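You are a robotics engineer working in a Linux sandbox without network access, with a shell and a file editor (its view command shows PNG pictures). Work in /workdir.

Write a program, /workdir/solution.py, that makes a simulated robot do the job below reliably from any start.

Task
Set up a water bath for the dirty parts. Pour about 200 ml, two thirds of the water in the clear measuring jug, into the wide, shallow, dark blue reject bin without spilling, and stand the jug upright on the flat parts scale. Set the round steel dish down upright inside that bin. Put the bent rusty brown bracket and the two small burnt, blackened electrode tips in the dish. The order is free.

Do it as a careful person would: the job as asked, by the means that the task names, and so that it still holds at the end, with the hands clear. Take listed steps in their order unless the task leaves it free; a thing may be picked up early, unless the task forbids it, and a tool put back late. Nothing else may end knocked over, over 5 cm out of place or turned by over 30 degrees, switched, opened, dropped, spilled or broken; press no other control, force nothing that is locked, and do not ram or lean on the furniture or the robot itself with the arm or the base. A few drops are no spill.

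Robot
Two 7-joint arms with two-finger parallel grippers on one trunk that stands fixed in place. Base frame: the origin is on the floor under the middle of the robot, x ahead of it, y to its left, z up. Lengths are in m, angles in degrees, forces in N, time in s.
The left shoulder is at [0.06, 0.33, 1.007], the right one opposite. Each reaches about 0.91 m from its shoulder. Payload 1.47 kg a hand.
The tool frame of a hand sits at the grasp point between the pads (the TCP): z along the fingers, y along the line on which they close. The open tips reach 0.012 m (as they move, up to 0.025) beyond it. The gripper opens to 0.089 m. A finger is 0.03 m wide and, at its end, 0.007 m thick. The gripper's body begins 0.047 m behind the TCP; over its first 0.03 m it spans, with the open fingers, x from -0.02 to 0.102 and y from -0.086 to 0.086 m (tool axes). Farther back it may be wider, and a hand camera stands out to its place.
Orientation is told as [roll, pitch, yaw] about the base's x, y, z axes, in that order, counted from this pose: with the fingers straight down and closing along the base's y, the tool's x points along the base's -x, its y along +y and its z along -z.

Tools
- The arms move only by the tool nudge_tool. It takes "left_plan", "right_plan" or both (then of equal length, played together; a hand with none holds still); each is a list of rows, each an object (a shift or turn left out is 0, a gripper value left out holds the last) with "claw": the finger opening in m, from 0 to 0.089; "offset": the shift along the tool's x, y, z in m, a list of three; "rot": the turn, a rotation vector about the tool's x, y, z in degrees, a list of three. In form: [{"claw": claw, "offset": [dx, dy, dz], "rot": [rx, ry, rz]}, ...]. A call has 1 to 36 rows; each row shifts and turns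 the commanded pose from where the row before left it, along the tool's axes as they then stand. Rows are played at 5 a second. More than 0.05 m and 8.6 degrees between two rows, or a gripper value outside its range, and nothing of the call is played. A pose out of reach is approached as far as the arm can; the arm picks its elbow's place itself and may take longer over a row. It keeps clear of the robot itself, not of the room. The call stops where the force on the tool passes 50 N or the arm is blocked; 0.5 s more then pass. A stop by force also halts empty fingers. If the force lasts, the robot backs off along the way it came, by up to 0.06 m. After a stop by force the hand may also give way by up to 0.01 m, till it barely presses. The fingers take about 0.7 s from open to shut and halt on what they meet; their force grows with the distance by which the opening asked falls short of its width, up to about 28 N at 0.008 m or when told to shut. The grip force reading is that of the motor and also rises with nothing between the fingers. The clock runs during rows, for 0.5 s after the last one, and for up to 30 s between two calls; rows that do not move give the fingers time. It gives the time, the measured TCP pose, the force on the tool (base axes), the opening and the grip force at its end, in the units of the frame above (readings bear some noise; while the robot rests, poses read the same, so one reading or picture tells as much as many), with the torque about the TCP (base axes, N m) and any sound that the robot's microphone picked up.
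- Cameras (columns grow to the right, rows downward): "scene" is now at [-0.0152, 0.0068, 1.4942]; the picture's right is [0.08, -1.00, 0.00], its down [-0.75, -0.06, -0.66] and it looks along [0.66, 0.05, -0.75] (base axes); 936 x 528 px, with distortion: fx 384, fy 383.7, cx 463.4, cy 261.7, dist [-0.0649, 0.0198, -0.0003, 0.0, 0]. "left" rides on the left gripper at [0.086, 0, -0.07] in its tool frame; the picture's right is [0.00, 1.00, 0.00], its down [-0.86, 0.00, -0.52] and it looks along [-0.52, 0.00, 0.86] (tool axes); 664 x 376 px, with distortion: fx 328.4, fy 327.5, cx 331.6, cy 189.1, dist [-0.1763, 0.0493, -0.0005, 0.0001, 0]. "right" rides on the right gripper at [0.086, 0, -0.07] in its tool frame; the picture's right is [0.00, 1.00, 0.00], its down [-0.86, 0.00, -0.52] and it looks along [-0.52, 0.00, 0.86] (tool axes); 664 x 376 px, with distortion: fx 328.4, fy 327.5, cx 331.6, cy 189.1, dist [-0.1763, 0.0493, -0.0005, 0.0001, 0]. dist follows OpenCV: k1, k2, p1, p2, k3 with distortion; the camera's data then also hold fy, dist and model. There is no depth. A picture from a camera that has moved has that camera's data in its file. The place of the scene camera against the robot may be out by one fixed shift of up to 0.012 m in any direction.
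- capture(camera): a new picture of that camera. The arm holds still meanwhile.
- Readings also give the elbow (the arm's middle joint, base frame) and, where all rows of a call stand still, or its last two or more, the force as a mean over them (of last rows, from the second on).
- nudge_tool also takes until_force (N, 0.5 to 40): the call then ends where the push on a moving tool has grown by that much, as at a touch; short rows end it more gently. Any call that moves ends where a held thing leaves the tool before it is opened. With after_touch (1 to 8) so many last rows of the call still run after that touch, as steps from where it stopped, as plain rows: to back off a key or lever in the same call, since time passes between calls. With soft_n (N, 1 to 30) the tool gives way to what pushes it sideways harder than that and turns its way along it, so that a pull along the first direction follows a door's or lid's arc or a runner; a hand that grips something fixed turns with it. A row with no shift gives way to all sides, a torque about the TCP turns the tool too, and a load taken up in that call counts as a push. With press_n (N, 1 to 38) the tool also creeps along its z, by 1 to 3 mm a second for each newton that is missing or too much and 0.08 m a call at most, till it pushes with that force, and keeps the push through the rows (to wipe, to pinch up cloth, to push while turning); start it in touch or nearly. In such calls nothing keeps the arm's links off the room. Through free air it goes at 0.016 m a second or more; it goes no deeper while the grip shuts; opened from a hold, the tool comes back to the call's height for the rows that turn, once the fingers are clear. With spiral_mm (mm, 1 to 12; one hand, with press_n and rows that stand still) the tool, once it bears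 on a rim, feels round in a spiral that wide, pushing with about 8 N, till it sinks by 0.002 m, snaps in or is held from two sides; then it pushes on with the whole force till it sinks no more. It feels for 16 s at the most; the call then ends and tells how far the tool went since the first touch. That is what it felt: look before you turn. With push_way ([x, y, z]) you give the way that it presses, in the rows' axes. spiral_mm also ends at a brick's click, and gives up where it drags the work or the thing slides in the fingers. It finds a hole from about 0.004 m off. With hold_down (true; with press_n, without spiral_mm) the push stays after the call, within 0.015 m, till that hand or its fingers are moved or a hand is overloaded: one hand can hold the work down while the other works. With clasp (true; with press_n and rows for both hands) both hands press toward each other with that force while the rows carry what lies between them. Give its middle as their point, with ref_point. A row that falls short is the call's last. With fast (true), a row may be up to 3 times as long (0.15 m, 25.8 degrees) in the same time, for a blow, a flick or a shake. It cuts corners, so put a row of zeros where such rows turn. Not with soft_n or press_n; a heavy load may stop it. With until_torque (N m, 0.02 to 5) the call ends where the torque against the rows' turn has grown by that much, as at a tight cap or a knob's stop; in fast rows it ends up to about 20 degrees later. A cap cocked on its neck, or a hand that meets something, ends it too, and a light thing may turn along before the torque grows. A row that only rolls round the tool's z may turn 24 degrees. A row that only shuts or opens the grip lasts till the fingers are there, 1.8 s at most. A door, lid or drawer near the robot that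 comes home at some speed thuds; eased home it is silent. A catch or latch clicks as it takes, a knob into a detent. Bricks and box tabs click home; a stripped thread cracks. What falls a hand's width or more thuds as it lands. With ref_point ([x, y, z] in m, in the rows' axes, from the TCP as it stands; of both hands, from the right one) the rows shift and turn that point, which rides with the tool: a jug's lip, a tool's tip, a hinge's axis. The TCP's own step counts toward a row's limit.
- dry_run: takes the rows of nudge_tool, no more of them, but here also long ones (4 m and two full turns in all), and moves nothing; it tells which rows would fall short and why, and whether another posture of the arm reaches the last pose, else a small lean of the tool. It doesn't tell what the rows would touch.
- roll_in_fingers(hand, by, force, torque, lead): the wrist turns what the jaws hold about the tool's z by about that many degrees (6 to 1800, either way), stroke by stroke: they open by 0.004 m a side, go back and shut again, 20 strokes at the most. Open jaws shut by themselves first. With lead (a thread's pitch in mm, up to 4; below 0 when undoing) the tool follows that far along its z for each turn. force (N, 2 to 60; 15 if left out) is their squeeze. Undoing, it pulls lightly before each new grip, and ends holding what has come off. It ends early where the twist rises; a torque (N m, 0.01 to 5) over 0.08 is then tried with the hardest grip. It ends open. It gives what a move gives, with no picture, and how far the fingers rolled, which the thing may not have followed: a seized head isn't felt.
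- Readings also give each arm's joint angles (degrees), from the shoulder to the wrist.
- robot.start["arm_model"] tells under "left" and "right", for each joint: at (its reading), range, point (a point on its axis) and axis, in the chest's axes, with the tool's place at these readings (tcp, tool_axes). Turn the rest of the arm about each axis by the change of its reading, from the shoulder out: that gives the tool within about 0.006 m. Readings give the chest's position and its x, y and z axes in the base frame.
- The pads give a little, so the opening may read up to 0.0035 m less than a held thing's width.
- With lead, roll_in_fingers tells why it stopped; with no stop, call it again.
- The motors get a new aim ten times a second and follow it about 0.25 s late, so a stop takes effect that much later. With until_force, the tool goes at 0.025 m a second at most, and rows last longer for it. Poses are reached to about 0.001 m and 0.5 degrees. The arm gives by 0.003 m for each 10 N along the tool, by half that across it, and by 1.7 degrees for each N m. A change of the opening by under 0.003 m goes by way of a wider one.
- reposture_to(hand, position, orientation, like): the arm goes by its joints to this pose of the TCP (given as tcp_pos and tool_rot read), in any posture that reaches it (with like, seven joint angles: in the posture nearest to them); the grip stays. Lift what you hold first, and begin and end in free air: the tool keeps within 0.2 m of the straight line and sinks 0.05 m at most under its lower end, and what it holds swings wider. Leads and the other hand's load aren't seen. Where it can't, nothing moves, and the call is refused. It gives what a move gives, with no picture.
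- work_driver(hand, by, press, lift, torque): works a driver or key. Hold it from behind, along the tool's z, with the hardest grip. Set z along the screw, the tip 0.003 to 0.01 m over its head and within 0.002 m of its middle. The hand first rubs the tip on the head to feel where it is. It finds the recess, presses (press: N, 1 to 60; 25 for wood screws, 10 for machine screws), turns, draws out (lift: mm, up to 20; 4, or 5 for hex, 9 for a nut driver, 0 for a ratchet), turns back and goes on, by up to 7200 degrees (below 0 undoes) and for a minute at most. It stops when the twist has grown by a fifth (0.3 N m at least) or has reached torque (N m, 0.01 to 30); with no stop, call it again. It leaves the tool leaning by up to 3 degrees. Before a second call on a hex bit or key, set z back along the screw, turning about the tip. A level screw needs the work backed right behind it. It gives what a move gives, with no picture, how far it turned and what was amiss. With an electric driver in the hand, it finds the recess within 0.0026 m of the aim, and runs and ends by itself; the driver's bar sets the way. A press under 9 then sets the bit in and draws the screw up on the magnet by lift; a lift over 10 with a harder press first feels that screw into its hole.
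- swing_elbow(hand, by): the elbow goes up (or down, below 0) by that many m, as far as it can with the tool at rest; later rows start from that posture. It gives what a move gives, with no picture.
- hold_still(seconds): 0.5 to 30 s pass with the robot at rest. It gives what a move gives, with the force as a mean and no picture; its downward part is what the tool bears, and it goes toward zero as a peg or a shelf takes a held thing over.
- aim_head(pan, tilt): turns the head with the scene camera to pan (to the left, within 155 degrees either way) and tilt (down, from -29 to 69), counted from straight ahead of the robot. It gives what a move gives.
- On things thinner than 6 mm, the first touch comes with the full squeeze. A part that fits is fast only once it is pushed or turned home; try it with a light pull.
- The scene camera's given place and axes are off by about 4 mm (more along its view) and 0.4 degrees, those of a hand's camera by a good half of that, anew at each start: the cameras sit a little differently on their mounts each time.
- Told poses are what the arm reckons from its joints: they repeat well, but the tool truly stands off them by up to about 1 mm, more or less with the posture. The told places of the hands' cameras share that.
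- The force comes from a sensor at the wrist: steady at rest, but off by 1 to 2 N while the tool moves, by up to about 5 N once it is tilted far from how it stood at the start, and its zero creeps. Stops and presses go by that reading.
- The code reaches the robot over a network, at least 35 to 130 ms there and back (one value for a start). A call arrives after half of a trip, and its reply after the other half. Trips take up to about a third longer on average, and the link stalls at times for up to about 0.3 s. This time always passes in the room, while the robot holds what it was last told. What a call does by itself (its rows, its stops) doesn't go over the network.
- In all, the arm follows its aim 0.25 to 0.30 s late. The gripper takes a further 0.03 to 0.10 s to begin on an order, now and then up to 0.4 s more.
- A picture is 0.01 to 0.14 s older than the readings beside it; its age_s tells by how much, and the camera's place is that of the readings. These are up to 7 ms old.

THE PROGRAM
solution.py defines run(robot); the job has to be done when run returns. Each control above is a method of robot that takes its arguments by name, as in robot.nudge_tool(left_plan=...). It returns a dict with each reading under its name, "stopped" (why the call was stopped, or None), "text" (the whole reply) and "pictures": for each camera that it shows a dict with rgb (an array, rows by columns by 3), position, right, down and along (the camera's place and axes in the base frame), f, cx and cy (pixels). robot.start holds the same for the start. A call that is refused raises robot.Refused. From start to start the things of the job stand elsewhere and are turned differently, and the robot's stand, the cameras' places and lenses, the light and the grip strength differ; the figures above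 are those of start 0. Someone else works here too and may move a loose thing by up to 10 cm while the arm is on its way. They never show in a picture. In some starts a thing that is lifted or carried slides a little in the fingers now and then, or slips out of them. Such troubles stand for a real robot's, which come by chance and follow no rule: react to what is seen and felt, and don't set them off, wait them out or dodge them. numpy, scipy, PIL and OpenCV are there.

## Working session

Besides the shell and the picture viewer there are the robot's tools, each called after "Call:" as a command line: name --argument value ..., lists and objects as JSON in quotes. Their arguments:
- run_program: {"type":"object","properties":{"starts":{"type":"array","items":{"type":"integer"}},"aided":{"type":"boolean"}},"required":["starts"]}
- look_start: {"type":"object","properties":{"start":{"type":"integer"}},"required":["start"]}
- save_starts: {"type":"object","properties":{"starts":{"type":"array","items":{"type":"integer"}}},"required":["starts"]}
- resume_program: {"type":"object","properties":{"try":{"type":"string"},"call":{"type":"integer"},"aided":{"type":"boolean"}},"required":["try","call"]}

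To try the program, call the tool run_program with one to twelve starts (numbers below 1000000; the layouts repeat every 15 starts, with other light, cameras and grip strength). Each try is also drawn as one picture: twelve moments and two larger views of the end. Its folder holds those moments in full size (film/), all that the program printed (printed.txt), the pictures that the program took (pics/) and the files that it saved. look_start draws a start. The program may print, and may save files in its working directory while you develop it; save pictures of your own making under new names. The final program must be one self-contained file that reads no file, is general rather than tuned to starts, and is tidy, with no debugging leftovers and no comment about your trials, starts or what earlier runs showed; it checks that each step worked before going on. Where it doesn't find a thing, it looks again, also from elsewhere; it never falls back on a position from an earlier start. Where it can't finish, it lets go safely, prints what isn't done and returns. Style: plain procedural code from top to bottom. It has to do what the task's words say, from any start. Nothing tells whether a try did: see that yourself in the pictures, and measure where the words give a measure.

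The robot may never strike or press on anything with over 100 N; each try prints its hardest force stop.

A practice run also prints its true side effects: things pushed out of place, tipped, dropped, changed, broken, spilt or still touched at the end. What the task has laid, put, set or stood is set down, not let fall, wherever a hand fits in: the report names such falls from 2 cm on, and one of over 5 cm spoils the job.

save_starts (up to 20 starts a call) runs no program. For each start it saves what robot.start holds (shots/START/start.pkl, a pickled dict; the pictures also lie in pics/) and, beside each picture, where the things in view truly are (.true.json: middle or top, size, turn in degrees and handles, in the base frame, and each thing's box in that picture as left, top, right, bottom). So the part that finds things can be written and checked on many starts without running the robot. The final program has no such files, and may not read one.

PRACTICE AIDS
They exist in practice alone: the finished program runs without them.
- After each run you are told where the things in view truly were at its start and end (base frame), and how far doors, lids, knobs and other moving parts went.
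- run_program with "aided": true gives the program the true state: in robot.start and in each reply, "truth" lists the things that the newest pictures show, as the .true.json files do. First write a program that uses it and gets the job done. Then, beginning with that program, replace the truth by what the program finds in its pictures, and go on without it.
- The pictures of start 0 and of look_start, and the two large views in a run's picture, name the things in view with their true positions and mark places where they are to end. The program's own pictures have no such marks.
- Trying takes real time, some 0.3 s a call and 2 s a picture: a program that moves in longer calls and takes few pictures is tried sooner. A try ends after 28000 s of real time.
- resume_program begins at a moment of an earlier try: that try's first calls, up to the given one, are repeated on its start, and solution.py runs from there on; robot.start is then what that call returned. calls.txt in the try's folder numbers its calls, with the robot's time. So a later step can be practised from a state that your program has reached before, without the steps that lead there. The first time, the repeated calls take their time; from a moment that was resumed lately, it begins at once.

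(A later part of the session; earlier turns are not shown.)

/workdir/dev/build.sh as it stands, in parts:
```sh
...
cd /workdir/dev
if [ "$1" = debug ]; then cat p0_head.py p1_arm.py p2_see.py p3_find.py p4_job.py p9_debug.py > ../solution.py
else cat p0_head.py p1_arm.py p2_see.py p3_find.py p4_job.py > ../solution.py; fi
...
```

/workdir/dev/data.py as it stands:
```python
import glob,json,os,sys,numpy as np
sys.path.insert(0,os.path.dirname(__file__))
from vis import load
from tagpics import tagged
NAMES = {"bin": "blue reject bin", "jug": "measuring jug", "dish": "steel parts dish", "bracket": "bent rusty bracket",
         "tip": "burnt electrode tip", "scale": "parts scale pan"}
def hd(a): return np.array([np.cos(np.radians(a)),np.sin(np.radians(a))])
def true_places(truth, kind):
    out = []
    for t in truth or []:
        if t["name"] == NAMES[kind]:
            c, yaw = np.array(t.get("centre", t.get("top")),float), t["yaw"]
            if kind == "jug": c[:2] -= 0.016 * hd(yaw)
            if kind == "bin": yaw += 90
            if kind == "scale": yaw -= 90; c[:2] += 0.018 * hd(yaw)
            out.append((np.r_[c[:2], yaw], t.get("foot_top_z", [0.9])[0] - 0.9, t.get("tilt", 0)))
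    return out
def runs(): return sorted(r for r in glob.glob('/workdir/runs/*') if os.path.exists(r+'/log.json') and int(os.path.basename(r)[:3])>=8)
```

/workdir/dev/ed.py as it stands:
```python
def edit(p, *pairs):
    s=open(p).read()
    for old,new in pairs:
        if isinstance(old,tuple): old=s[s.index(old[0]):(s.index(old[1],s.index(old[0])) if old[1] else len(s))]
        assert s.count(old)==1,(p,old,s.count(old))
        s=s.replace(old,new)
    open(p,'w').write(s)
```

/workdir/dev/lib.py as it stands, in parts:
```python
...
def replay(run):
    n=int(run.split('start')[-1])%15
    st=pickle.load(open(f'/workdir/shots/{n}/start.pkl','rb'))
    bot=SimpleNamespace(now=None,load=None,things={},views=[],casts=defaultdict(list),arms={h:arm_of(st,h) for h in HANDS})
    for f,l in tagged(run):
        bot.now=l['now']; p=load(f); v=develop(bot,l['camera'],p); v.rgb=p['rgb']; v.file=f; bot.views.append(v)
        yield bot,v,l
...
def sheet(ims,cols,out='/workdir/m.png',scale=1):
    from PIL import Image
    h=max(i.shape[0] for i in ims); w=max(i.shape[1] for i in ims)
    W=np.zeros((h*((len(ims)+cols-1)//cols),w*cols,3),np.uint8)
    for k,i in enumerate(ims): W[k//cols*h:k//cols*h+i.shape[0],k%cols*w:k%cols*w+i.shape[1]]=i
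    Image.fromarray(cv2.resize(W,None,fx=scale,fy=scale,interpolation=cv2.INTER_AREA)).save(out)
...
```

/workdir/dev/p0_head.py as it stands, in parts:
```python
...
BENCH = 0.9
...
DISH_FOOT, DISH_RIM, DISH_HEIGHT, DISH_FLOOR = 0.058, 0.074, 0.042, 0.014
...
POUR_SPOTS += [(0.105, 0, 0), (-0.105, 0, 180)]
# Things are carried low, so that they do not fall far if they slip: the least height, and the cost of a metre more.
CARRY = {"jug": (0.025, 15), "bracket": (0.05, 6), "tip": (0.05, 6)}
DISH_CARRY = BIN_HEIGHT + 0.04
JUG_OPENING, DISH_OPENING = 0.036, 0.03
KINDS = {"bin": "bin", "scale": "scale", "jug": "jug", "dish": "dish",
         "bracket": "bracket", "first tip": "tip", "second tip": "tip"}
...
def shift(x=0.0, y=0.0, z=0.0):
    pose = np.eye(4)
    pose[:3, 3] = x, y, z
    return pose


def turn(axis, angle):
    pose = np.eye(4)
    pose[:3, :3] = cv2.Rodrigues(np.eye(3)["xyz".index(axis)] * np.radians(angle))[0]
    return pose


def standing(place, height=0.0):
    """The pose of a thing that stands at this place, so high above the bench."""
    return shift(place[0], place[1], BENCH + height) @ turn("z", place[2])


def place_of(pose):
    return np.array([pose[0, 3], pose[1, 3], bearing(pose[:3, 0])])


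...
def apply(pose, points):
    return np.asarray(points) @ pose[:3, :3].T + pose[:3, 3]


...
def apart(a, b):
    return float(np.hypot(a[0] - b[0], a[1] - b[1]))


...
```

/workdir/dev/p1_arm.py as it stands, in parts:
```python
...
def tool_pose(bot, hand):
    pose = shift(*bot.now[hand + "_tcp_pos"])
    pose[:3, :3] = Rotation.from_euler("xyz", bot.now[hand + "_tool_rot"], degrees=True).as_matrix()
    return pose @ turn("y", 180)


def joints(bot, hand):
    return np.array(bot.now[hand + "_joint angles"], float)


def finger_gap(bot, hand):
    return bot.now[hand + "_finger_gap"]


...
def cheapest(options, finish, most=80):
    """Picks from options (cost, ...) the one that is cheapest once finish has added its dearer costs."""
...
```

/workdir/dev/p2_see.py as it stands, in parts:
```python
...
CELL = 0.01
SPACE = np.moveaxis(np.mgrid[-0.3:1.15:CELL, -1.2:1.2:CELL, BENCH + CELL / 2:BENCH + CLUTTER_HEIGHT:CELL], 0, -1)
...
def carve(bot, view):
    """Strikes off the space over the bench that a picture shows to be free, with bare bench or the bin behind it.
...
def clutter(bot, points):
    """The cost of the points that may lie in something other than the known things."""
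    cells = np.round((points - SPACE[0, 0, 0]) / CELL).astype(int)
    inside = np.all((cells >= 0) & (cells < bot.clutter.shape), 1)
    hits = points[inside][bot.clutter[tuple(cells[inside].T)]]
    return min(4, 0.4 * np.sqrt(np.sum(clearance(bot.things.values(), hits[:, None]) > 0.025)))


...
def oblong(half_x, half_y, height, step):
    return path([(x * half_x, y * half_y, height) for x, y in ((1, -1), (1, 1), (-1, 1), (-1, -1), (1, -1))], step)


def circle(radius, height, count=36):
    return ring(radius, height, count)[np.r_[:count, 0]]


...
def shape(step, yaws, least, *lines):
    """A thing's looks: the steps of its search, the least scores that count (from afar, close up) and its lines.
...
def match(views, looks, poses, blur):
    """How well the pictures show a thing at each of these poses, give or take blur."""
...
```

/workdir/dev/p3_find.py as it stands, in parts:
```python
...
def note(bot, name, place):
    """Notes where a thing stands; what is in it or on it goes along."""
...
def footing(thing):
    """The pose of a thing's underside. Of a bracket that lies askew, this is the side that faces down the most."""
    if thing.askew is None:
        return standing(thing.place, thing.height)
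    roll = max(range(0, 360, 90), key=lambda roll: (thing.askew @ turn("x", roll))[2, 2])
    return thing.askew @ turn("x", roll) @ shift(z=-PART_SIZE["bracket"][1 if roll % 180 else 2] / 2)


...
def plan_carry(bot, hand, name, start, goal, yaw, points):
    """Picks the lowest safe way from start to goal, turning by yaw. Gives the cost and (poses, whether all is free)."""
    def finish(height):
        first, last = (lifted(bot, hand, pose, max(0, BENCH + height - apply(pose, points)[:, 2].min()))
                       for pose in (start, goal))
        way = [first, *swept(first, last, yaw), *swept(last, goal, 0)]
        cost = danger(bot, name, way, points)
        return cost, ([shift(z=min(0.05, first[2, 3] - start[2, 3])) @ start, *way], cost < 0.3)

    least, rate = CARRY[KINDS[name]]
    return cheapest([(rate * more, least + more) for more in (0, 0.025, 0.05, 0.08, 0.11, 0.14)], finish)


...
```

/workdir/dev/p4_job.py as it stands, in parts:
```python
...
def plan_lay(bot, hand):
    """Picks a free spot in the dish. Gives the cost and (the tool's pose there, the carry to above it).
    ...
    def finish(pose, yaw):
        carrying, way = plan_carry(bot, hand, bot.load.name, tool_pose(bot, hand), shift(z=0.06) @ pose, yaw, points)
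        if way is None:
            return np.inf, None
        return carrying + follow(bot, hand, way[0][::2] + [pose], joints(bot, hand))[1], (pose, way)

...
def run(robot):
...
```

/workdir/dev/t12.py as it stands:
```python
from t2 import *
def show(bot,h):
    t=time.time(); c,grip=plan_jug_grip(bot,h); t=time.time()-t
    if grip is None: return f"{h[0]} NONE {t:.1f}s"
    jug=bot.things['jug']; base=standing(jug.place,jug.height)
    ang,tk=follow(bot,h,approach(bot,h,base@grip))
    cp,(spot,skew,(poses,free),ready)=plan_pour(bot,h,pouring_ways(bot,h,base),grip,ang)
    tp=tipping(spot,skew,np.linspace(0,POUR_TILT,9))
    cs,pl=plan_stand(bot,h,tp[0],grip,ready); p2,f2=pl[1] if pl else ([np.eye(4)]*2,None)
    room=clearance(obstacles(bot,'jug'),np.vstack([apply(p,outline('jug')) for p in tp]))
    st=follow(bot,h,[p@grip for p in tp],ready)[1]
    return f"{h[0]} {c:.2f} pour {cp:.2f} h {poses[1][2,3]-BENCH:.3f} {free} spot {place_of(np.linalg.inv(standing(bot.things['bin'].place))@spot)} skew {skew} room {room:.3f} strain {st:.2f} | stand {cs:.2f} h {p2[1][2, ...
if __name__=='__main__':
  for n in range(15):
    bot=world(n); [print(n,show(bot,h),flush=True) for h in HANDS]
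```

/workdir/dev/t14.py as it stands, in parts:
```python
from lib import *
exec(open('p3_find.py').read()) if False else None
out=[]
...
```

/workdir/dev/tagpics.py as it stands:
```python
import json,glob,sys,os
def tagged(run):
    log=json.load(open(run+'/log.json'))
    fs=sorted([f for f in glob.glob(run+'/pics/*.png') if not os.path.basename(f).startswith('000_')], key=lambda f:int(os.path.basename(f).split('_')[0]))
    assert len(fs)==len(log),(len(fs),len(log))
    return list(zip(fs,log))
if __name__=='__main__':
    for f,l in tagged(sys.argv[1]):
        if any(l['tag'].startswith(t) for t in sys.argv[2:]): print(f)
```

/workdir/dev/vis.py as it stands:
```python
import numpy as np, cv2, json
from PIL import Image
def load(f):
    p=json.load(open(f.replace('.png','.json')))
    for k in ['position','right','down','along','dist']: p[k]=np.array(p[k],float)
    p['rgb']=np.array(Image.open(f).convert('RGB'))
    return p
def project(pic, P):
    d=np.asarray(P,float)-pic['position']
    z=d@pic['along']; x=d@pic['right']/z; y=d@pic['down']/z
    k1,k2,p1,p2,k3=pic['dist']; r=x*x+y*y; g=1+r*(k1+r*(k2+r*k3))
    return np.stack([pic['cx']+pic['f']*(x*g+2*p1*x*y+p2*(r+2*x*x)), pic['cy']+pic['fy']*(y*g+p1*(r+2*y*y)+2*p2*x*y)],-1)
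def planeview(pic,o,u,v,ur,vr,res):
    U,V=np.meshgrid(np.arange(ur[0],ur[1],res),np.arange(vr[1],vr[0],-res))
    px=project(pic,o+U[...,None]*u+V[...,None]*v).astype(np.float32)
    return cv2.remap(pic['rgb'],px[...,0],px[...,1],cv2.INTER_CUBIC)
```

```bash
cd /workdir/dev; cat lib.py t13.py t17.py t2.py; tail -30 ../runs/024*/calls.txt | cut -c1-260
```

```text
import sys,pickle,time; sys.path.insert(0,'/workdir/dev')
from data import *
from collections import defaultdict
for _p in ('p0_head','p1_arm','p2_see'): exec(compile(open(f'/workdir/dev/{_p}.py').read(),_p,'exec'))
np.set_printoptions(precision=3,suppress=True,linewidth=200)
def replay(run):
    n=int(run.split('start')[-1])%15
    st=pickle.load(open(f'/workdir/shots/{n}/start.pkl','rb'))
    bot=SimpleNamespace(now=None,load=None,things={},views=[],casts=defaultdict(list),arms={h:arm_of(st,h) for h in HANDS})
    for f,l in tagged(run):
        bot.now=l['now']; p=load(f); v=develop(bot,l['camera'],p); v.rgb=p['rgb']; v.file=f; bot.views.append(v)
        yield bot,v,l
def draw(v,looks,pose,im=None,col=(255,0,0)):
    im=v.rgb.copy() if im is None else im
    for w,s,c,P in looks.lines:
        for u in project(v,apply(pose,P))[0]:
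            if np.isfinite(u).all() and abs(u).max()<5000: cv2.circle(im,tuple(int(round(float(x))) for x in u),1,col,-1)
    return im
def sheet(ims,cols,out='/workdir/m.png',scale=1):
    from PIL import Image
    h=max(i.shape[0] for i in ims); w=max(i.shape[1] for i in ims)
    W=np.zeros((h*((len(ims)+cols-1)//cols),w*cols,3),np.uint8)
    for k,i in enumerate(ims): W[k//cols*h:k//cols*h+i.shape[0],k%cols*w:k%cols*w+i.shape[1]]=i
    Image.fromarray(cv2.resize(W,None,fx=scale,fy=scale,interpolation=cv2.INTER_AREA)).save(out)
def cached():
    for v in pickle.load(open('/tmp/views.pkl','rb')):
        for n in('light','red','blue'): setattr(v,n,getattr(v,n).astype(np.float32))
        yield v
def share_seen(v,looks,pose):
    P=np.vstack([l[3] for l in looks.lines]); im=v.light.copy(); im[v.hidden]=np.nan
    return np.isfinite(sample(im,project(v,apply(pose,P)[None])[0])).mean()
# planner with the clutter carved from recorded pictures
from t12 import *
from multiprocessing import Pool
def one(run):
    n=int(run.split('start')[-1])%15; w=world(n); unseen=np.ones(SPACE.shape[:3],bool)
    for bot,v,l in replay(run):
        if l['tag'].startswith('grasp'): break
        bot.unseen=unseen; carve(bot,v); unseen=bot.unseen
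    w.clutter=bot.clutter
    return run[-11:]+' '+str(n)+' '+min((show(w,h) for h in HANDS),key=lambda s:99 if 'NONE' in s else float(s.split()[1]))
if __name__=='__main__':
    R=sorted(glob.glob('/workdir/runs/01[346]_*'))
    with Pool(4) as p:
        for s in p.imap(one,R): print(s,flush=True)
from lib import *
from scipy.optimize import minimize
def getviews(run,ks):
    T=tagged('/workdir/runs/'+run); n=int(run.split('start')[-1])%15
    st=pickle.load(open(f'/workdir/shots/{n}/start.pkl','rb')); out=[]
    bot=SimpleNamespace(now=None,load=None,things={},views=[],casts=defaultdict(list),arms={h:arm_of(st,h) for h in HANDS})
    for k,(f,l) in enumerate(T[:max(ks)+1]):
        if k in ks or k>max(ks)-12:
            bot.now=l['now']; p=load(f); v=develop(bot,l['camera'],p); v.rgb=p['rgb']; v.l=l
            if k in ks: out.append(v)
    return out
def patches(views,centre):
    out=[]
    for view in views:
        middle,scale=project(view,centre); half=int(0.09*scale[0])
        rust=cv2.morphologyEx(np.float32(np.clip(CUES["rust"](view),-1,1)),cv2.MORPH_CLOSE,np.ones((5,5)))*~view.hidden
        grid=np.float32(np.dstack(np.meshgrid(*[np.arange(-half,half)]*2))+middle)
        out.append((view,middle-half,np.nan_to_num(sample(rust,grid))))
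    return out
def overlap(P,pose,prof):
    C=apply(pose,[(x,y,z) for y in(-0.022,0.022) for x,z in prof]); tot=0
    for view,corner,rust in P:
        px=np.int32((project(view,C)[0]-corner)*16); m=np.zeros(rust.shape,np.uint8)
        for k in range(5): cv2.fillConvexPoly(m,px[[k,k+1,k+7,k+6]],1,shift=4)
        tot+=rust[m>0].sum()/rust[rust>0].sum()
    return tot/len(P)
if __name__=='__main__':
  for run,ks in(('021_start67',(15,16,18,19)),('022_start112',(16,17))):
    V=getviews(run,ks); c=np.array([0.819,0.436,0.911]); P=patches(V,c)
    for yaw in (68,248):
        def prof(p): return [(-0.045,0.001),(-p[0],0.001),(-p[1],0.022),(p[2],0.022),(p[3],0.001),(p[4],p[5])]
        f=lambda p:-overlap(P,standing((0.819+p[6],0.436+p[7],yaw+p[8]*1000)),prof(p))
        x0=np.array([0.024,0.022,0.022,0.024,0.045,0.01,0,0,0])
        r=minimize(f,x0,method='Nelder-Mead',options=dict(initial_simplex=np.vstack([x0,x0+0.003*np.eye(9)]),maxfev=1500))
        print(run,yaw,round(-r.fun,3),np.round(r.x*1000,1))
from lib import *
for _p in ('p3_find','p4_job'): exec(compile(open(f'/workdir/dev/{_p}.py').read(),_p,'exec'))
def world(n,rng=None,amp=0.0):
    st=pickle.load(open(f'/workdir/shots/{n}/start.pkl','rb'))
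    bot=SimpleNamespace(now=st,arms={h:arm_of(st,h) for h in HANDS},things={},load=None,tried=[],clutter=np.zeros(SPACE.shape[:3],bool),water=300)
    tr=[]
    for f in sorted(glob.glob(f'/workdir/runs/*_start*/log.json')):
        if int(f.split('start')[-1].split('/')[0])%15==n:
            L=json.load(open(f)); tr=[l['truth'] for l in L[:3]]
            if all(any(true_places(t,k) for t in tr) for k in NAMES): break
    for name,kind in KINDS.items():
        c=max((true_places(t,kind) for t in tr),key=len)
        if c: note(bot,name,c[-1 if name=='second tip' else 0][0])
    if rng is not None:
        name=rng.choice(['bin','jug','dish']); 
        for _ in range(50):
            p=bot.things[name].place+np.r_[amp*heading(rng.uniform(0,360)),0]
            P=block((-0.17,0.17),(-0.11,0.11),(0.01,0.01),0.02) if name=='bin' else ring(0.08,0.01)
            if clearance(obstacles(bot,name),apply(standing(p),P))>0.005: note(bot,name,p); break
    return bot
def near(bot,*names): return min(HANDS,key=lambda h:max(apart(bot.things[n].place,bot.arms[h].shoulder) for n in names))
if __name__=='__main__':
  for JUG_CARRY,DISH_CARRY in [(float(a.split(',')[0]),float(a.split(',')[1])) for a in sys.argv[1:]]:
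    J=[];D=[];t=time.time()
    for n in range(15):
        bot=world(n)
        J.append(plan_jug_grip(bot,near(bot,'jug','bin','scale'))[0]); D.append(plan_dish_grip(bot,near(bot,'dish','bin'))[0])
    print(JUG_CARRY,np.round(J,2),time.time()-t); print(DISH_CARRY,np.round(D,2))
485 883.7 s nudge_tool
486 884.7 s nudge_tool
487 884.8 s capture
488 886.7 s nudge_tool
489 889.4 s reposture_to
490 891.1 s reposture_to
491 892.5 s reposture_to
492 894.9 s reposture_to
493 897.2 s reposture_to
494 898.4 s nudge_tool
495 899.5 s nudge_tool
496 899.6 s capture
497 901.5 s nudge_tool
498 903.2 s reposture_to
499 904.8 s reposture_to
500 906.5 s reposture_to
501 907.9 s reposture_to
502 910.2 s reposture_to
503 912.6 s reposture_to
504 914.0 s nudge_tool
505 915.0 s nudge_tool
506 915.1 s capture
507 916.9 s nudge_tool
508 917.7 s reposture_to
509 918.9 s nudge_tool
510 920.0 s nudge_tool
511 920.1 s capture
512 921.8 s nudge_tool
513 925.3 s reposture_to
514 926.2 s nudge_tool
```

```bash
cd /workdir; sed -n 247,300p runs/024*/trace.txt | cut -c1-200; cat runs/024*/printed.txt | tail -20; ls runs/024_start112; sed -n 455,500p runs/024*/calls.txt | tr '\n' ';'
```

```text
 915.0 look #86 left view_from<close_in
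 915.0    refind dish True [  0.519   0.029 -39.7  ] on bin  | 0.79@0 0.29@22 0.29@23 0.28@21 0.0s
 915.0 == lay_part ('second tip',) False
 920.0    move  off [-0.  0. -0.] tcp [0.463 0.067 1.096] z [ 0.54 -0.36 -0.76] gap 0.0889 F [0.1, 0.8, -0.2] q [33, -26, 0, 139, 1, 27, -1]
 920.0 look #87 left view_from<close_in
 920.0    refind dish True [  0.518   0.028 -39.7  ] on bin  | 0.77@0 0.30@19 0.30@20 0.28@14 0.0s
 920.0 == place_dish () True
 926.2 == park ('left',) True
 926.2 == park ('right',) True
Trouble: the bracket is nowhere to be seen.
Trouble: the left hand was stopped in row 11 (left hand): the held thing left the tool; the commanded pose is now the measured one.
Trouble: the left hand was stopped in row 6 (left hand): the held thing left the tool; the commanded pose is now the measured one.
Trouble: the second tip is nowhere to be seen.
Trouble: the bracket is nowhere to be seen.
Trouble: the left arm finds no way.
Trouble: the left arm finds no way.
Trouble: the left arm finds no way.
Trouble: the left arm finds no way.
Trouble: the left arm finds no way.
Not done: put the bracket in the dish; put the second tip in the dish.
clock 926.2 pictures 88 water 105
calls.txt
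film
film.png
log.json
pics
printed.txt
solution.py
trace.txt
455 829.4 s nudge_tool;456 831.0 s reposture_to;457 832.9 s reposture_to;458 835.1 s nudge_tool;459 838.0 s nudge_tool;460 838.1 s capture;461 841.3 s nudge_tool;462 844.9 s reposture_to;463 847.1 s reposture_to;464 848.6 s reposture_to;465 850.9 s reposture_to;466 853.1 s reposture_to;467 854.3 s nudge_tool;468 855.4 s nudge_tool;469 855.5 s capture;470 857.5 s nudge_tool;471 860.0 s reposture_to;472 861.7 s reposture_to;473 863.1 s reposture_to;474 865.4 s reposture_to;475 867.7 s reposture_to;476 868.9 s nudge_tool;477 870.0 s nudge_tool;478 870.1 s capture;479 872.1 s nudge_tool;480 874.6 s reposture_to;481 876.3 s reposture_to;482 877.6 s reposture_to;483 880.0 s reposture_to;484 882.3 s reposture_to;485 883.7 s nudge_tool;486 884.7 s nudge_tool;487 884.8 s capture;488 886.7 s nudge_tool;489 889.4 s reposture_to;490 891.1 s reposture_to;491 892.5 s reposture_to;492 894.9 s reposture_to;493 897.2 s reposture_to;494 898.4 s nudge_tool;495 899.5 s nudge_tool;496 899.6 s capture;497 901.5 s nudge_tool;498 903.2 s reposture_to;499 904.8 s reposture_to;500 906.5 s reposture_to;
```

```bash
cd /workdir/dev; cat data.py | head -40; cat > t21.py <<'E'
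# states at each grasp of a part, from the traces
from t2 import *
import re,copy
from multiprocessing import Pool
def states(run):
    out=[]; R=replay(run); L=json.load(open(run+'/log.json')); unseen=np.ones(SPACE.shape[:3],bool); bot=None; k=-1
    for line in open(run+'/trace.txt'):
        s=line[7:].strip()
        if s.startswith('look #'):
            bot,v,l=next(R); k+=1; bot.unseen=unseen; carve(bot,v); unseen=bot.unseen; bot.views=[]
        m=re.match(r'(?:refind (.*) True|survey (.*?)) \[(.*?)\]',s)
        if m: note(bot,m[1] or m[2],np.array(m[3].split(),float))
        m=re.match(r'handle \[(.*?)\]',s)
        if m: note(bot,'jug',np.array(m[1].split(),float))
        m=re.match(r'GRASPED (bracket|first tip|second tip) tcp .* gap (\S+) F .* q \[(.*)\]',s)
        if m and k+1<len(L) and L[k+1]['load']==m[1]:
            name=m[1]; grip=np.array(L[k+1]['grip']); hand=L[k+1]['camera']; T=footing(bot.things[name])@grip
            now=dict(bot.now); now[hand+'_tcp_pos']=T[:3,3]; now[hand+'_tool_rot']=Rotation.from_matrix((T@turn('y',180))[:3,:3]).as_euler('xyz',degrees=True)
            now[hand+'_finger_gap']=float(m[2]); now[hand+'_joint angles']=[float(x) for x in m[3].split(',')]
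            out.append(SimpleNamespace(run=run[-12:],now=now,arms=bot.arms,things=copy.deepcopy(bot.things),clutter=bot.clutter.copy(),tried=[],water=100,
                load=SimpleNamespace(name=name,hand=hand,grip=grip,trail=[])))
            l=L[k+1]['now']; P=shift(*l[hand+'_tcp_pos']); P[:3,:3]=Rotation.from_euler('xyz',l[hand+'_tool_rot'],degrees=True).as_matrix()
            note(bot,name,place_of(P@turn('y',180)@np.linalg.inv(grip)))
    return out
if __name__=='__main__':
    R=sorted(glob.glob('/workdir/runs/02[12]_*'))
    with Pool(4) as p: S=sum(p.map(states,R),[])
    pickle.dump(S,open('/tmp/lay.pkl','wb')); print(len(S))
E
time python t21.py; nproc
```

```text
import glob,json,os,sys,numpy as np
sys.path.insert(0,os.path.dirname(__file__))
from vis import load
from tagpics import tagged
NAMES = {"bin": "blue reject bin", "jug": "measuring jug", "dish": "steel parts dish", "bracket": "bent rusty bracket",
         "tip": "burnt electrode tip", "scale": "parts scale pan"}
def hd(a): return np.array([np.cos(np.radians(a)),np.sin(np.radians(a))])
def true_places(truth, kind):
    out = []
    for t in truth or []:
        if t["name"] == NAMES[kind]:
            c, yaw = np.array(t.get("centre", t.get("top")),float), t["yaw"]
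            if kind == "jug": c[:2] -= 0.016 * hd(yaw)
            if kind == "bin": yaw += 90
            if kind == "scale": yaw -= 90; c[:2] += 0.018 * hd(yaw)
            out.append((np.r_[c[:2], yaw], t.get("foot_top_z", [0.9])[0] - 0.9, t.get("tilt", 0)))
    return out
def runs(): return sorted(r for r in glob.glob('/workdir/runs/*') if os.path.exists(r+'/log.json') and int(os.path.basename(r)[:3])>=8)
59
2
real	0m58.284s
user	1m43.415s
sys	0m6.799s
```

```bash
cd /workdir/dev; cat > t22.py <<'E'
from t2 import *
S=pickle.load(open('/tmp/lay.pkl','rb'))
def stats(bot):
    hand=bot.load.hand; t=time.process_time(); c,plan=plan_lay(bot,hand); t=time.process_time()-t
    if plan is None: return None
    goal,(way,free)=plan; G=np.linalg.inv(bot.load.grip)
    P=np.array([(p@G)[:3,3] for p in [tool_pose(bot,hand)]+way]); seg=np.linalg.norm(np.diff(P,axis=0),axis=1); z=(P[1:,2]+P[:-1,2])/2-BENCH
    return c,seg@z/seg.sum(),z.max(),seg.sum(),free,t,P
if __name__=='__main__':
    R=[stats(b) for b in S]; ok=[r for r in R if r]
    print(len(ok),'of',len(R),'cost %.2f mean z %.3f max z %.3f length %.2f free %.2f time %.1f'%tuple(np.mean([r[:6] for r in ok],0)))
    if len(sys.argv)>1:
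        ims=[]
        for b,r in list(zip(S,R))[int(sys.argv[1])::int(sys.argv[2])][:12]:
            h=np.where(b.clutter.any(2),(b.clutter*np.arange(1,21)).max(2),0); im=cv2.applyColorMap(np.uint8(h*12),cv2.COLORMAP_JET)[...,::-1].copy(); im[h==0]=255
            im=cv2.resize(im,None,fx=4,fy=4,interpolation=cv2.INTER_NEAREST)
            px=lambda p:(int((p[1]+1.2)*400+2),int((p[0]+0.3)*400+2))
            for n,th in b.things.items():
                O={'bin':oblong(0.17,0.11,0,1),'scale':oblong(0.11,0.085,0,1),'jug':circle(0.06,0),'dish':circle(0.074,0),'bracket':oblong(0.045,0.022,0,1),'tip':circle(0.009,0)}[th.kind]
                cv2.polylines(im,[np.int32([px(p) for p in apply(standing(th.place),O)])],True,(0,0,0),1)
            cv2.polylines(im,[np.int32([px(p) for p in r[6]])],False,(255,0,255),2)
            im=np.ascontiguousarray(im[160:560,360:900][::-1,::-1]); cv2.putText(im,f'{b.run[-3:]} {b.load.name} z {r[1]:.3f} {r[2]:.3f} {r[4]}',(5,390),0,0.6,(0,0,0),2); ims.append(im)
        sheet(ims,3)
E
time python t22.py 1 5
```

```text
59 of 59 cost 1.96 mean z 0.073 max z 0.092 length 0.34 free 0.42 time 0.7
real	0m41.229s
user	0m40.773s
sys	0m0.141s
```

View /workdir/m.png

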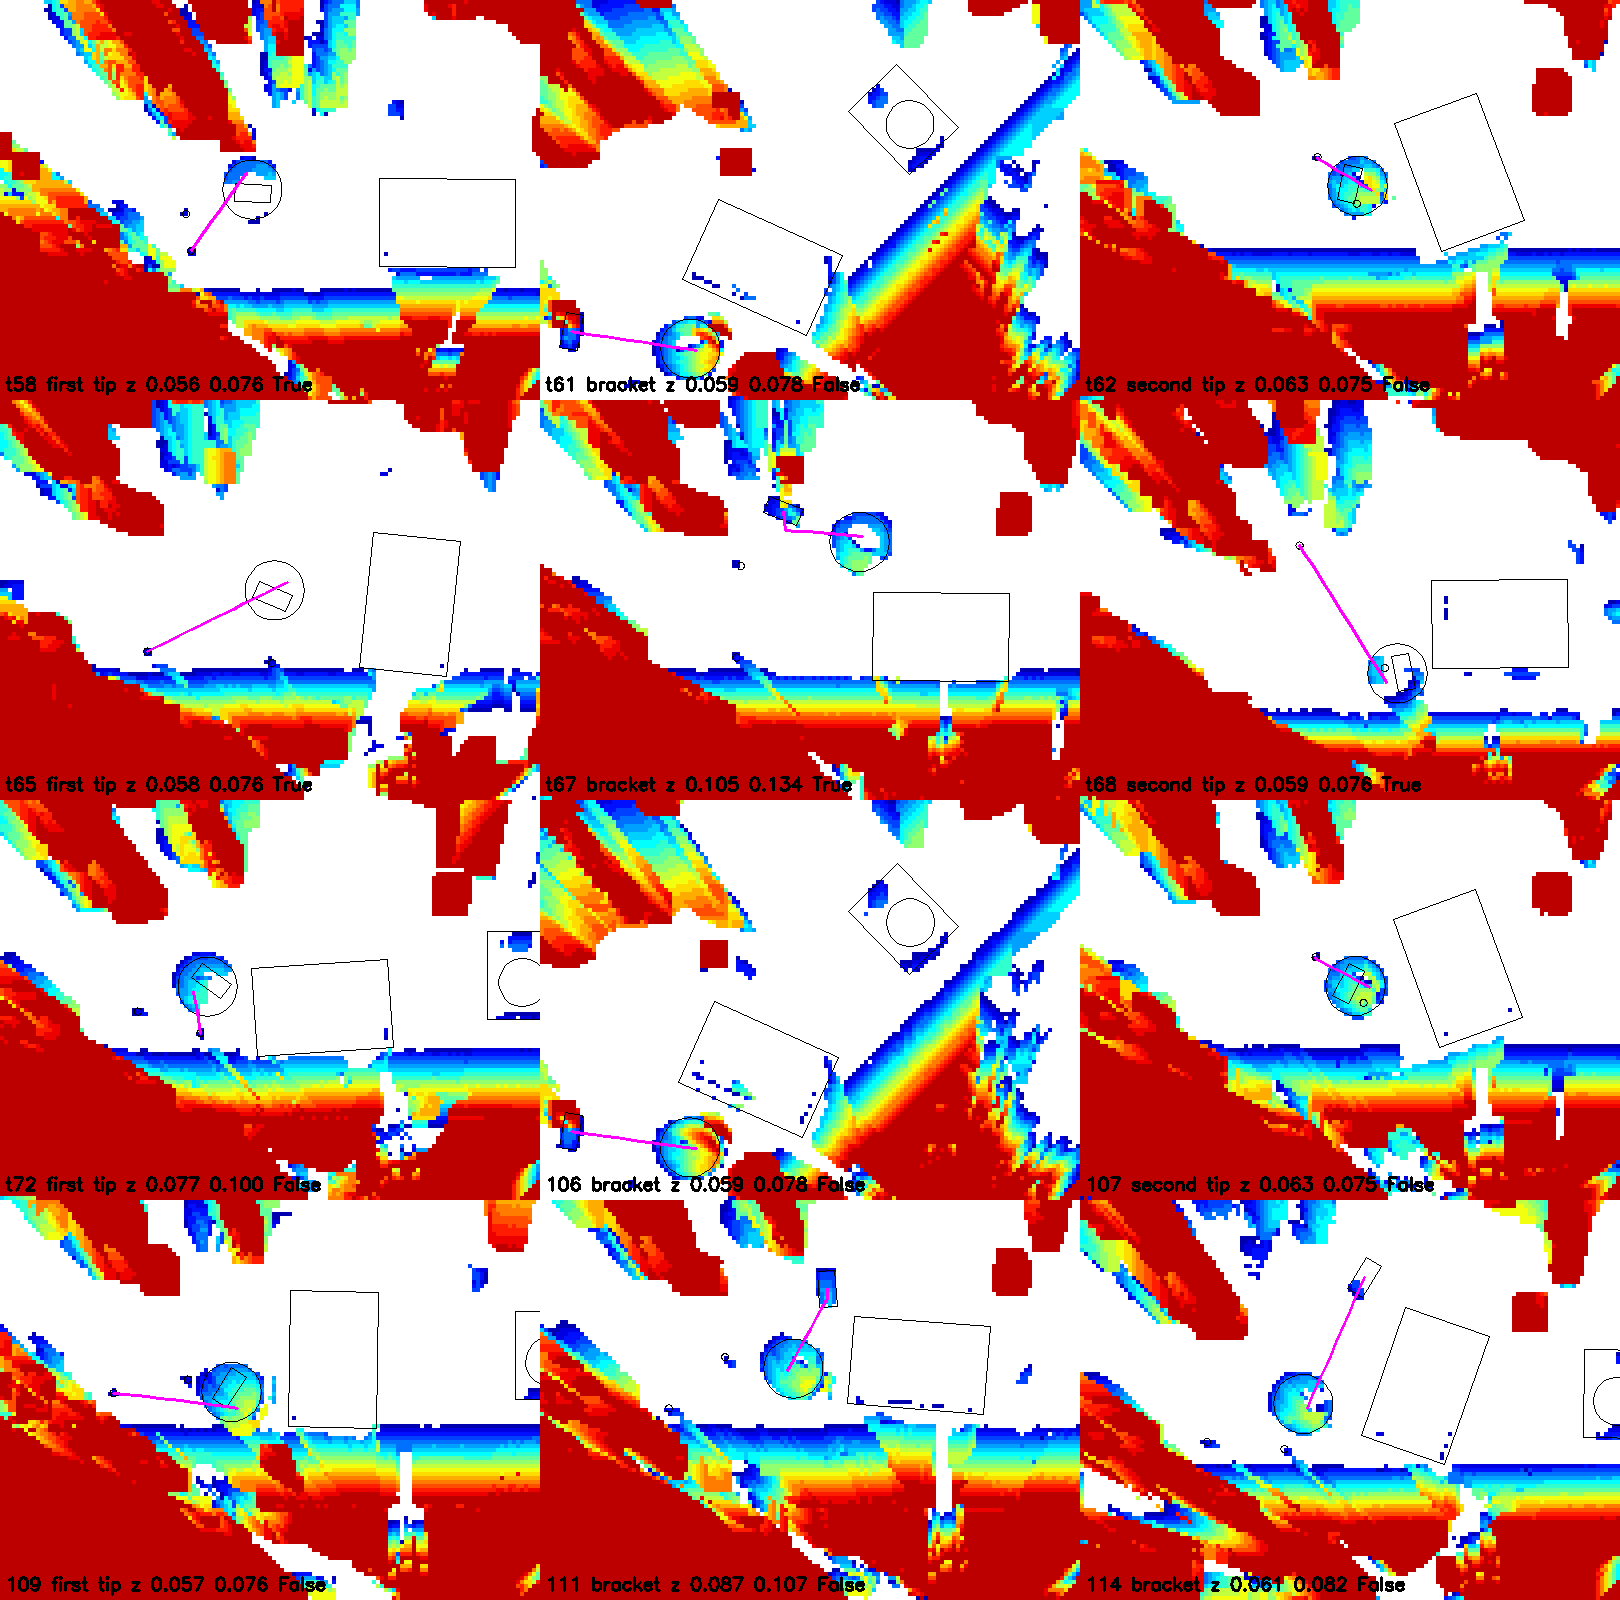

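```bash
cd /workdir/dev; for p in p0_head p1_arm p2_see p3_find p4_job; do cp $p.py ${p%%_*}_v5.py; done; python - <<'E'
from ed import edit
edit('p2_see.py',('''    """The cost of the points that may lie in something other than the known things."""
    cells = np.round((points - SPACE[0, 0, 0]) / CELL).astype(int)
    inside = np.all((cells >= 0) & (cells < bot.clutter.shape), 1)
''','''    """The cost of the points that may lie in something other than the known things. Over the dish there is none."""
    cells = np.round((points - SPACE[0, 0, 0]) / CELL).astype(int)
    inside = np.all((cells >= 0) & (cells < bot.clutter.shape), 1)
    if "dish" in bot.things:
        inside &= np.hypot(*(points[:, :2] - bot.things["dish"].place[:2]).T) > DISH_RIM + 0.025
'''))
edit('p0_head.py',(('# Things are carried low','DISH_CARRY ='),'''# Things are carried low, so that they do not fall far if they slip: the heights to choose from.
CARRY_HEIGHTS = 0.025, 0.05, 0.075, 0.105, 0.135, 0.165
'''))
edit('p3_find.py',('''    least, rate = CARRY[KINDS[name]]
    return cheapest([(rate * more, least + more) for more in (0, 0.025, 0.05, 0.08, 0.11, 0.14)], finish)
''','''    return cheapest([(15 * (height - CARRY_HEIGHTS[0]), height) for height in CARRY_HEIGHTS], finish)
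'''))
E
grep -n -A3 "carried low" p0_head.py; cat ed.py; python t22.py
```

```text
51:# Things are carried low, so that they do not fall far if they slip: the heights to choose from.
52-CARRY_HEIGHTS = 0.025, 0.05, 0.075, 0.105, 0.135, 0.165
53-DISH_CARRY = BIN_HEIGHT + 0.04
54-JUG_OPENING, DISH_OPENING = 0.036, 0.03
def edit(p, *pairs):
    s=open(p).read()
    for old,new in pairs:
        if isinstance(old,tuple): old=s[s.index(old[0]):(s.index(old[1],s.index(old[0])) if old[1] else len(s))]
        assert s.count(old)==1,(p,old,s.count(old))
        s=s.replace(old,new)
    open(p,'w').write(s)
59 of 59 cost 1.54 mean z 0.060 max z 0.082 length 0.31 free 0.93 time 0.5
```

```bash
cd /workdir/dev; cat > t23.py <<'E'
from t22 import *
for b in S[::2]:
    r=stats(b); P=r[6]; print(b.run[-3:],b.load.name[:7],'dist %.2f'%apart(P[0],P[-1]),'first %.3f last %.3f mean %.3f'%(P[2,2]-BENCH,P[-1,2]-BENCH,r[1]),r[4])
E
python t23.py
```

```text
t58 bracket dist 0.39 first 0.050 last 0.078 mean 0.059 True
t58 second  dist 0.26 first 0.050 last 0.074 mean 0.056 True
t60 first t dist 0.18 first 0.025 last 0.076 mean 0.046 False
t61 bracket dist 0.32 first 0.135 last 0.078 mean 0.113 True
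t61 second  dist 0.22 first 0.025 last 0.074 mean 0.046 True
t62 first t dist 0.35 first 0.050 last 0.074 mean 0.057 True
t63 bracket dist 0.24 first 0.075 last 0.082 mean 0.069 True
t63 second  dist 0.28 first 0.050 last 0.076 mean 0.057 True
t65 first t dist 0.39 first 0.025 last 0.076 mean 0.048 True
t66 bracket dist 0.23 first 0.075 last 0.082 mean 0.069 True
t66 second  dist 0.34 first 0.025 last 0.076 mean 0.048 True
t67 first t dist 0.34 first 0.025 last 0.074 mean 0.047 True
t68 bracket dist 0.28 first 0.050 last 0.082 mean 0.060 True
t68 second  dist 0.41 first 0.025 last 0.076 mean 0.048 True
t71 first t dist 0.34 first 0.025 last 0.075 mean 0.048 True
t72 bracket dist 0.29 first 0.075 last 0.078 mean 0.069 True
t72 second  dist 0.17 first 0.050 last 0.076 mean 0.054 True
105 first t dist 0.24 first 0.050 last 0.074 mean 0.056 True
106 bracket dist 0.32 first 0.135 last 0.078 mean 0.113 True
106 second  dist 0.27 first 0.050 last 0.074 mean 0.056 True
107 first t dist 0.34 first 0.050 last 0.074 mean 0.057 True
108 bracket dist 0.24 first 0.075 last 0.082 mean 0.069 True
108 second  dist 0.28 first 0.050 last 0.076 mean 0.057 True
109 first t dist 0.31 first 0.025 last 0.076 mean 0.047 False
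110 bracket dist 0.23 first 0.165 last 0.082 mean 0.124 True
110 second  dist 0.19 first 0.050 last 0.074 mean 0.054 True
111 first t dist 0.20 first 0.050 last 0.074 mean 0.055 True
112 first t dist 0.40 first 0.025 last 0.074 mean 0.047 True
114 bracket dist 0.35 first 0.025 last 0.082 mean 0.051 False
114 second  dist 0.19 first 0.050 last 0.075 mean 0.055 True
```

```bash
cd /workdir; for f in $(grep -l "left the tool\|has slipped" runs/*/trace.txt); do echo "## $f"; awk '/GRASPED/{g=$0} /lay free/{l=$0} /move.*left the tool/{print substr(g,1,75); print substr($0,1,8) substr($0,index($0,"tcp"),28); n=0; w=1} w&&/refind/{print substr($0,1,110); if(++n>=2)w=0}' $f; done 2>&1 | head -120
```

```text
## runs/012_start27/trace.txt
 264.2    GRASPED second tip tcp [0.572 0.696 0.929] z [ 0. -0. -1.] gap 0.
 267.9  tcp [0.625 0.589 1.001] z [ 
 278.0    refind dish True [0.631 0.522 0.   ] on bench err 2mm | 0.81@0 0.45@6 0.35@21 0.33@17 0.0s
 281.7    refind second tip True [  0.584   0.667 -31.901] on bench err 4mm | 0.83@0 0.70@4 0.58@8 -0.31@108 0
## runs/013_start33/trace.txt
 237.3    GRASPED second tip tcp [0.748 0.418 0.931] z [ 0.17  0.02 -0.99] 
 244.6  tcp [0.586 0.177 1.01 ] z [ 
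 255.2    refind dish True [0.609 0.219 0.   ] on bench err 2mm | 0.76@0 0.62@6 0.30@21 0.30@16 0.0s
 255.2    refind second tip True [ 0.584  0.185 36.461] on dish err 9mm TILT 88 | 0.60@0 0.55@8 0.41@6 0.34@9 
## runs/013_start36/trace.txt
 224.6    GRASPED first tip tcp [0.751 0.626 0.932] z [ 0.46  0.19 -0.87] g
 228.1  tcp [0.705 0.492 1.032] z [ 
 238.7    refind dish True [0.671 0.409 0.   ] on bench err 2mm | 0.79@0 0.60@6 0.29@23 0.26@22 0.0s
 244.5    refind first tip True [ 0.737  0.553 43.092] on bench err 3mm TILT 88 | 0.67@0 0.62@5 0.22@87 0.18@9
## runs/014_start38/trace.txt
 240.1    GRASPED second tip tcp [0.725 0.491 0.932] z [ 0.46  0.45 -0.77] 
 243.3  tcp [0.624 0.428 1.004] z [ 
 252.4    refind dish True [0.414 0.253 0.   ] on bench err 0mm | 0.77@0 0.33@21 0.30@23 0.29@20 0.0s
 258.9    refind second tip True [ 0.699  0.496 -9.641] on bench err 4mm | 0.84@0 0.57@9 -1.05@122 -1.08@144 0
## runs/014_start40/trace.txt
 152.2    GRASPED bracket tcp [0.779 0.161 0.931] z [ 0.45 -0.22 -0.87] gap
 157.3  tcp [0.532 0.133 1.013] z [ 
 167.8    refind dish True [0.524 0.12  0.   ] on bench err 2mm | 0.79@0 0.37@18 0.36@16 0.33@20 0.0s
 167.8    refind bracket True [  0.547   0.13  126.25 ] on dish err 2mm yaw 0 | 0.69@0 0.45@21 0.43@4 0.43@4 0
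## runs/016_start46/trace.txt
  68.6    GRASPED jug tcp [0.632 0.279 1.025] z [ 0.11 -0.49 -0.87] gap 0.0
  73.7  tcp [0.605 0.281 1.185] z [ 
## runs/016_start52/trace.txt
  71.8    GRASPED jug tcp [ 0.482 -0.299  1.018] z [-0.09 -0.25 -0.96] gap 
  76.7  tcp [ 0.481 -0.299  1.154] z
## runs/020_start46/trace.txt
 148.3    GRASPED bracket tcp [0.264 0.966 0.935] z [ 0.03  0.17 -0.99] gap
 152.2  tcp [0.264 0.961 0.985] z [ 
 162.3    refind dish True [0.224 0.668 0.   ] on bench err 1mm | 0.81@0 0.38@7 0.32@21 0.24@21 0.0s
 169.0    refind bracket True [  0.258   0.937 140.   ] on bench err 3mm yaw 0 | 0.80@0 0.76@1 0.58@10 0.52@17
## runs/020_start52/trace.txt
 197.9    GRASPED bracket tcp [0.815 0.437 0.937] z [ 0.46 -0.18 -0.87] gap
 203.6  tcp [0.79  0.433 1.037] z [ 
 214.2    refind dish True [0.74  0.241 0.   ] on bench err 2mm | 0.79@0 0.39@7 0.30@19 0.27@28 0.0s
 222.1    refind bracket True [  0.765   0.447 110.   ] on bench err 1mm yaw 0 | 0.74@0 0.58@7 0.53@17 0.25@16
## runs/020_start79/trace.txt
 149.8    GRASPED bracket tcp [0.79  0.457 0.932] z [ 0.44  0.23 -0.87] gap
 152.5  tcp [0.79  0.456 0.964] z [ 
 163.9    refind dish True [0.611 0.465 0.   ] on bench err 2mm | 0.76@0 0.25@25 0.24@25 0.21@17 0.0s
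 171.0    refind bracket True [ 0.798  0.46  26.25 ] on bench err 1mm yaw -1 | 0.82@0 0.60@10 0.58@1 0.55@23 0
## runs/021_start60/trace.txt
 327.1    GRASPED dish tcp [0.768 0.24  0.942] z [ 0.4   0.42 -0.81] gap 0.
 330.6  tcp [0.728 0.245 1.08 ] z [ 
 338.9    refind bin True [  0.659  -0.051 180.375] on bench err 1mm yaw 0 | 0.91@0 0.91@0 0.69@15 0.58@54 0.2
 344.6    refind dish True [ 0.763  0.279 -0.453] on bench err 2mm | 0.79@0 0.40@15 0.36@10 0.31@22 0.0s
## runs/022_start106/trace.txt
 324.9    GRASPED dish tcp [0.176 0.716 0.942] z [-0.15 -0.56 -0.82] gap 0.
 329.4  tcp [0.196 0.704 1.081] z [-
 339.2    refind bin True [ 0.428  0.49  66.   ] on bench  | 0.90@0 0.54@57 0.51@79 0.43@85 0.1s
 342.3    refind dish True [ 0.183  0.7   -4.517] on bench  | 0.70@0 0.28@18 0.28@23 0.27@25 0.0s
 366.4    GRASPED dish tcp [0.135 0.752 0.942] z [-0.19 -0.55 -0.81] gap 0.
 369.7  tcp [0.136 0.752 1.079] z [-
 380.4    refind bin True [ 0.428  0.491 65.625] on bench  | 0.91@0 0.56@56 0.52@78 0.42@86 0.1s
 383.7    refind dish True [ 0.16   0.715 -4.464] on bench  | 0.71@0 0.30@20 0.28@11 0.26@20 0.0s
## runs/022_start112/trace.txt
 158.1    GRASPED bracket tcp [0.815 0.438 0.937] z [ 0.47 -0.18 -0.86] gap
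 170.7  tcp [0.75  0.268 1.04 ] z [ 
 181.7    refind dish True [0.737 0.243 0.   ] on bench  | 0.68@0 0.29@24 0.28@17 0.27@21 0.0s
 181.7    refind bracket False [  0.757   0.269 109.449] on dish  | 0.48@34 0.26@17 0.10@13 0.10@13 0.0s
## runs/022_start114/trace.txt
 341.1    GRASPED second tip tcp [0.481 0.73  0.928] z [-0. -0. -1.] gap 0.
 349.0  tcp [0.499 0.676 1.028] z [ 
 359.6    refind dish True [0.584 0.487 0.   ] on bench  | 0.87@0 0.30@25 0.25@15 0.24@20 0.0s
 366.1    refind second tip False [  0.5     0.675 -27.599] on bench  | 0.30@40 0.06@41 -0.33@132 -0.46@116 0.
## runs/023_start112/trace.txt
 407.3    GRASPED dish tcp [0.74  0.314 0.942] z [ 0.5  -0.29 -0.81] gap 0.
 410.5  tcp [0.721 0.315 1.048] z [ 
 422.7    refind bin True [ 0.513  0.052 89.625] on bench  | 0.90@0 0.60@29 0.57@29 0.39@86 0.1s
 426.9    refind dish True [0.744 0.25  0.394] on bench  | 0.85@0 0.54@8 0.33@18 0.33@18 0.0s
## runs/024_start112/trace.txt
 372.3    GRASPED second tip tcp [0.689 0.562 0.93 ] z [ 0.16  0.06 -0.99] 
 381.8  tcp [0.691 0.466 1.03 ] z [ 
 392.1    refind dish True [0.74  0.244 0.   ] on bench  | 0.80@0 0.33@17 0.30@18 0.29@19 0.0s
 398.6    refind second tip False [  0.692   0.465 -19.266] on bench  | 0.72@135 -1.05@59 -1.05@74 -1.05@49 0.
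 438.8    GRASPED second tip tcp [0.555 0.485 0.933] z [ 0.33  0.1  -0.94] 
 445.6  tcp [0.55  0.484 1.06 ] z [ 
 457.3    refind dish True [0.738 0.243 0.   ] on bench  | 0.73@0 0.36@8 0.32@18 0.30@20 0.0s
 464.2    refind second tip False [  0.553   0.486 -19.232] on bench  | -1.06@51 -1.06@34 -1.06@68 -1.07@125 0
```

```bash
cd /workdir; grep -h -A1 "lay_part<" runs/02[23]*/trace.txt | grep "refind dish" | awk -F'|' '{print $2}' | awk '{print $1,$2}' | sort | tr '\n' ';'; cd dev; sed -i 's/tool_pose(bot, hand), shift(z=0.06) @ pose, yaw, points)/tool_pose(bot, hand), shift(z=0.047) @ pose, yaw, points)/' p4_job.py; echo; python t23.py | awk '{printf "%s/%s/%s ", $(NF-5), $(NF-3), $NF} END{print ""}'; python t22.py
```

```text
0.49@0 0.17@21;0.50@0 0.24@28;0.52@0 0.48@4;0.53@0 0.29@26;0.53@0 0.33@6;0.55@0 0.47@5;0.56@0 0.39@9;0.57@0 0.30@23;0.57@0 0.35@10;0.57@0 0.42@6;0.58@0 0.25@22;0.60@0 0.23@14;0.60@0 0.35@8;0.60@0 0.41@14;0.61@0 0.27@18;0.61@0 0.30@13;0.62@0 0.26@19;0.63@0 0.27@18;0.63@0 0.40@11;0.64@0 0.28@14;0.64@0 0.28@14;0.66@0 0.36@10;0.67@0 0.30@14;0.67@0 0.52@5;0.68@0 0.34@16;0.70@0 0.38@16;0.70@0 0.41@16;0.70@0 0.44@9;0.72@0 0.37@19;0.74@0 0.29@17;0.75@0 0.40@9;0.77@0 0.46@7;
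0.075/0.065/True 0.075/0.061/True 0.075/0.063/True 0.135/0.065/True 0.050/0.061/False 0.075/0.063/True 0.075/0.069/True 0.075/0.063/True 0.075/0.063/True 0.075/0.069/True 0.075/0.061/True 0.050/0.061/True 0.050/0.069/True 0.050/0.063/False 0.050/0.062/True 0.075/0.065/True 0.075/0.063/True 0.075/0.061/True 0.135/0.065/True 0.075/0.061/True 0.075/0.061/True 0.075/0.069/True 0.075/0.063/True 0.075/0.063/True 0.165/0.069/True 0.075/0.061/True 0.075/0.062/True 0.050/0.061/True 0.050/0.069/True 0.075/0.062/True 
59 of 59 cost 1.83 mean z 0.068 max z 0.081 length 0.34 free 0.95 time 0.6
```

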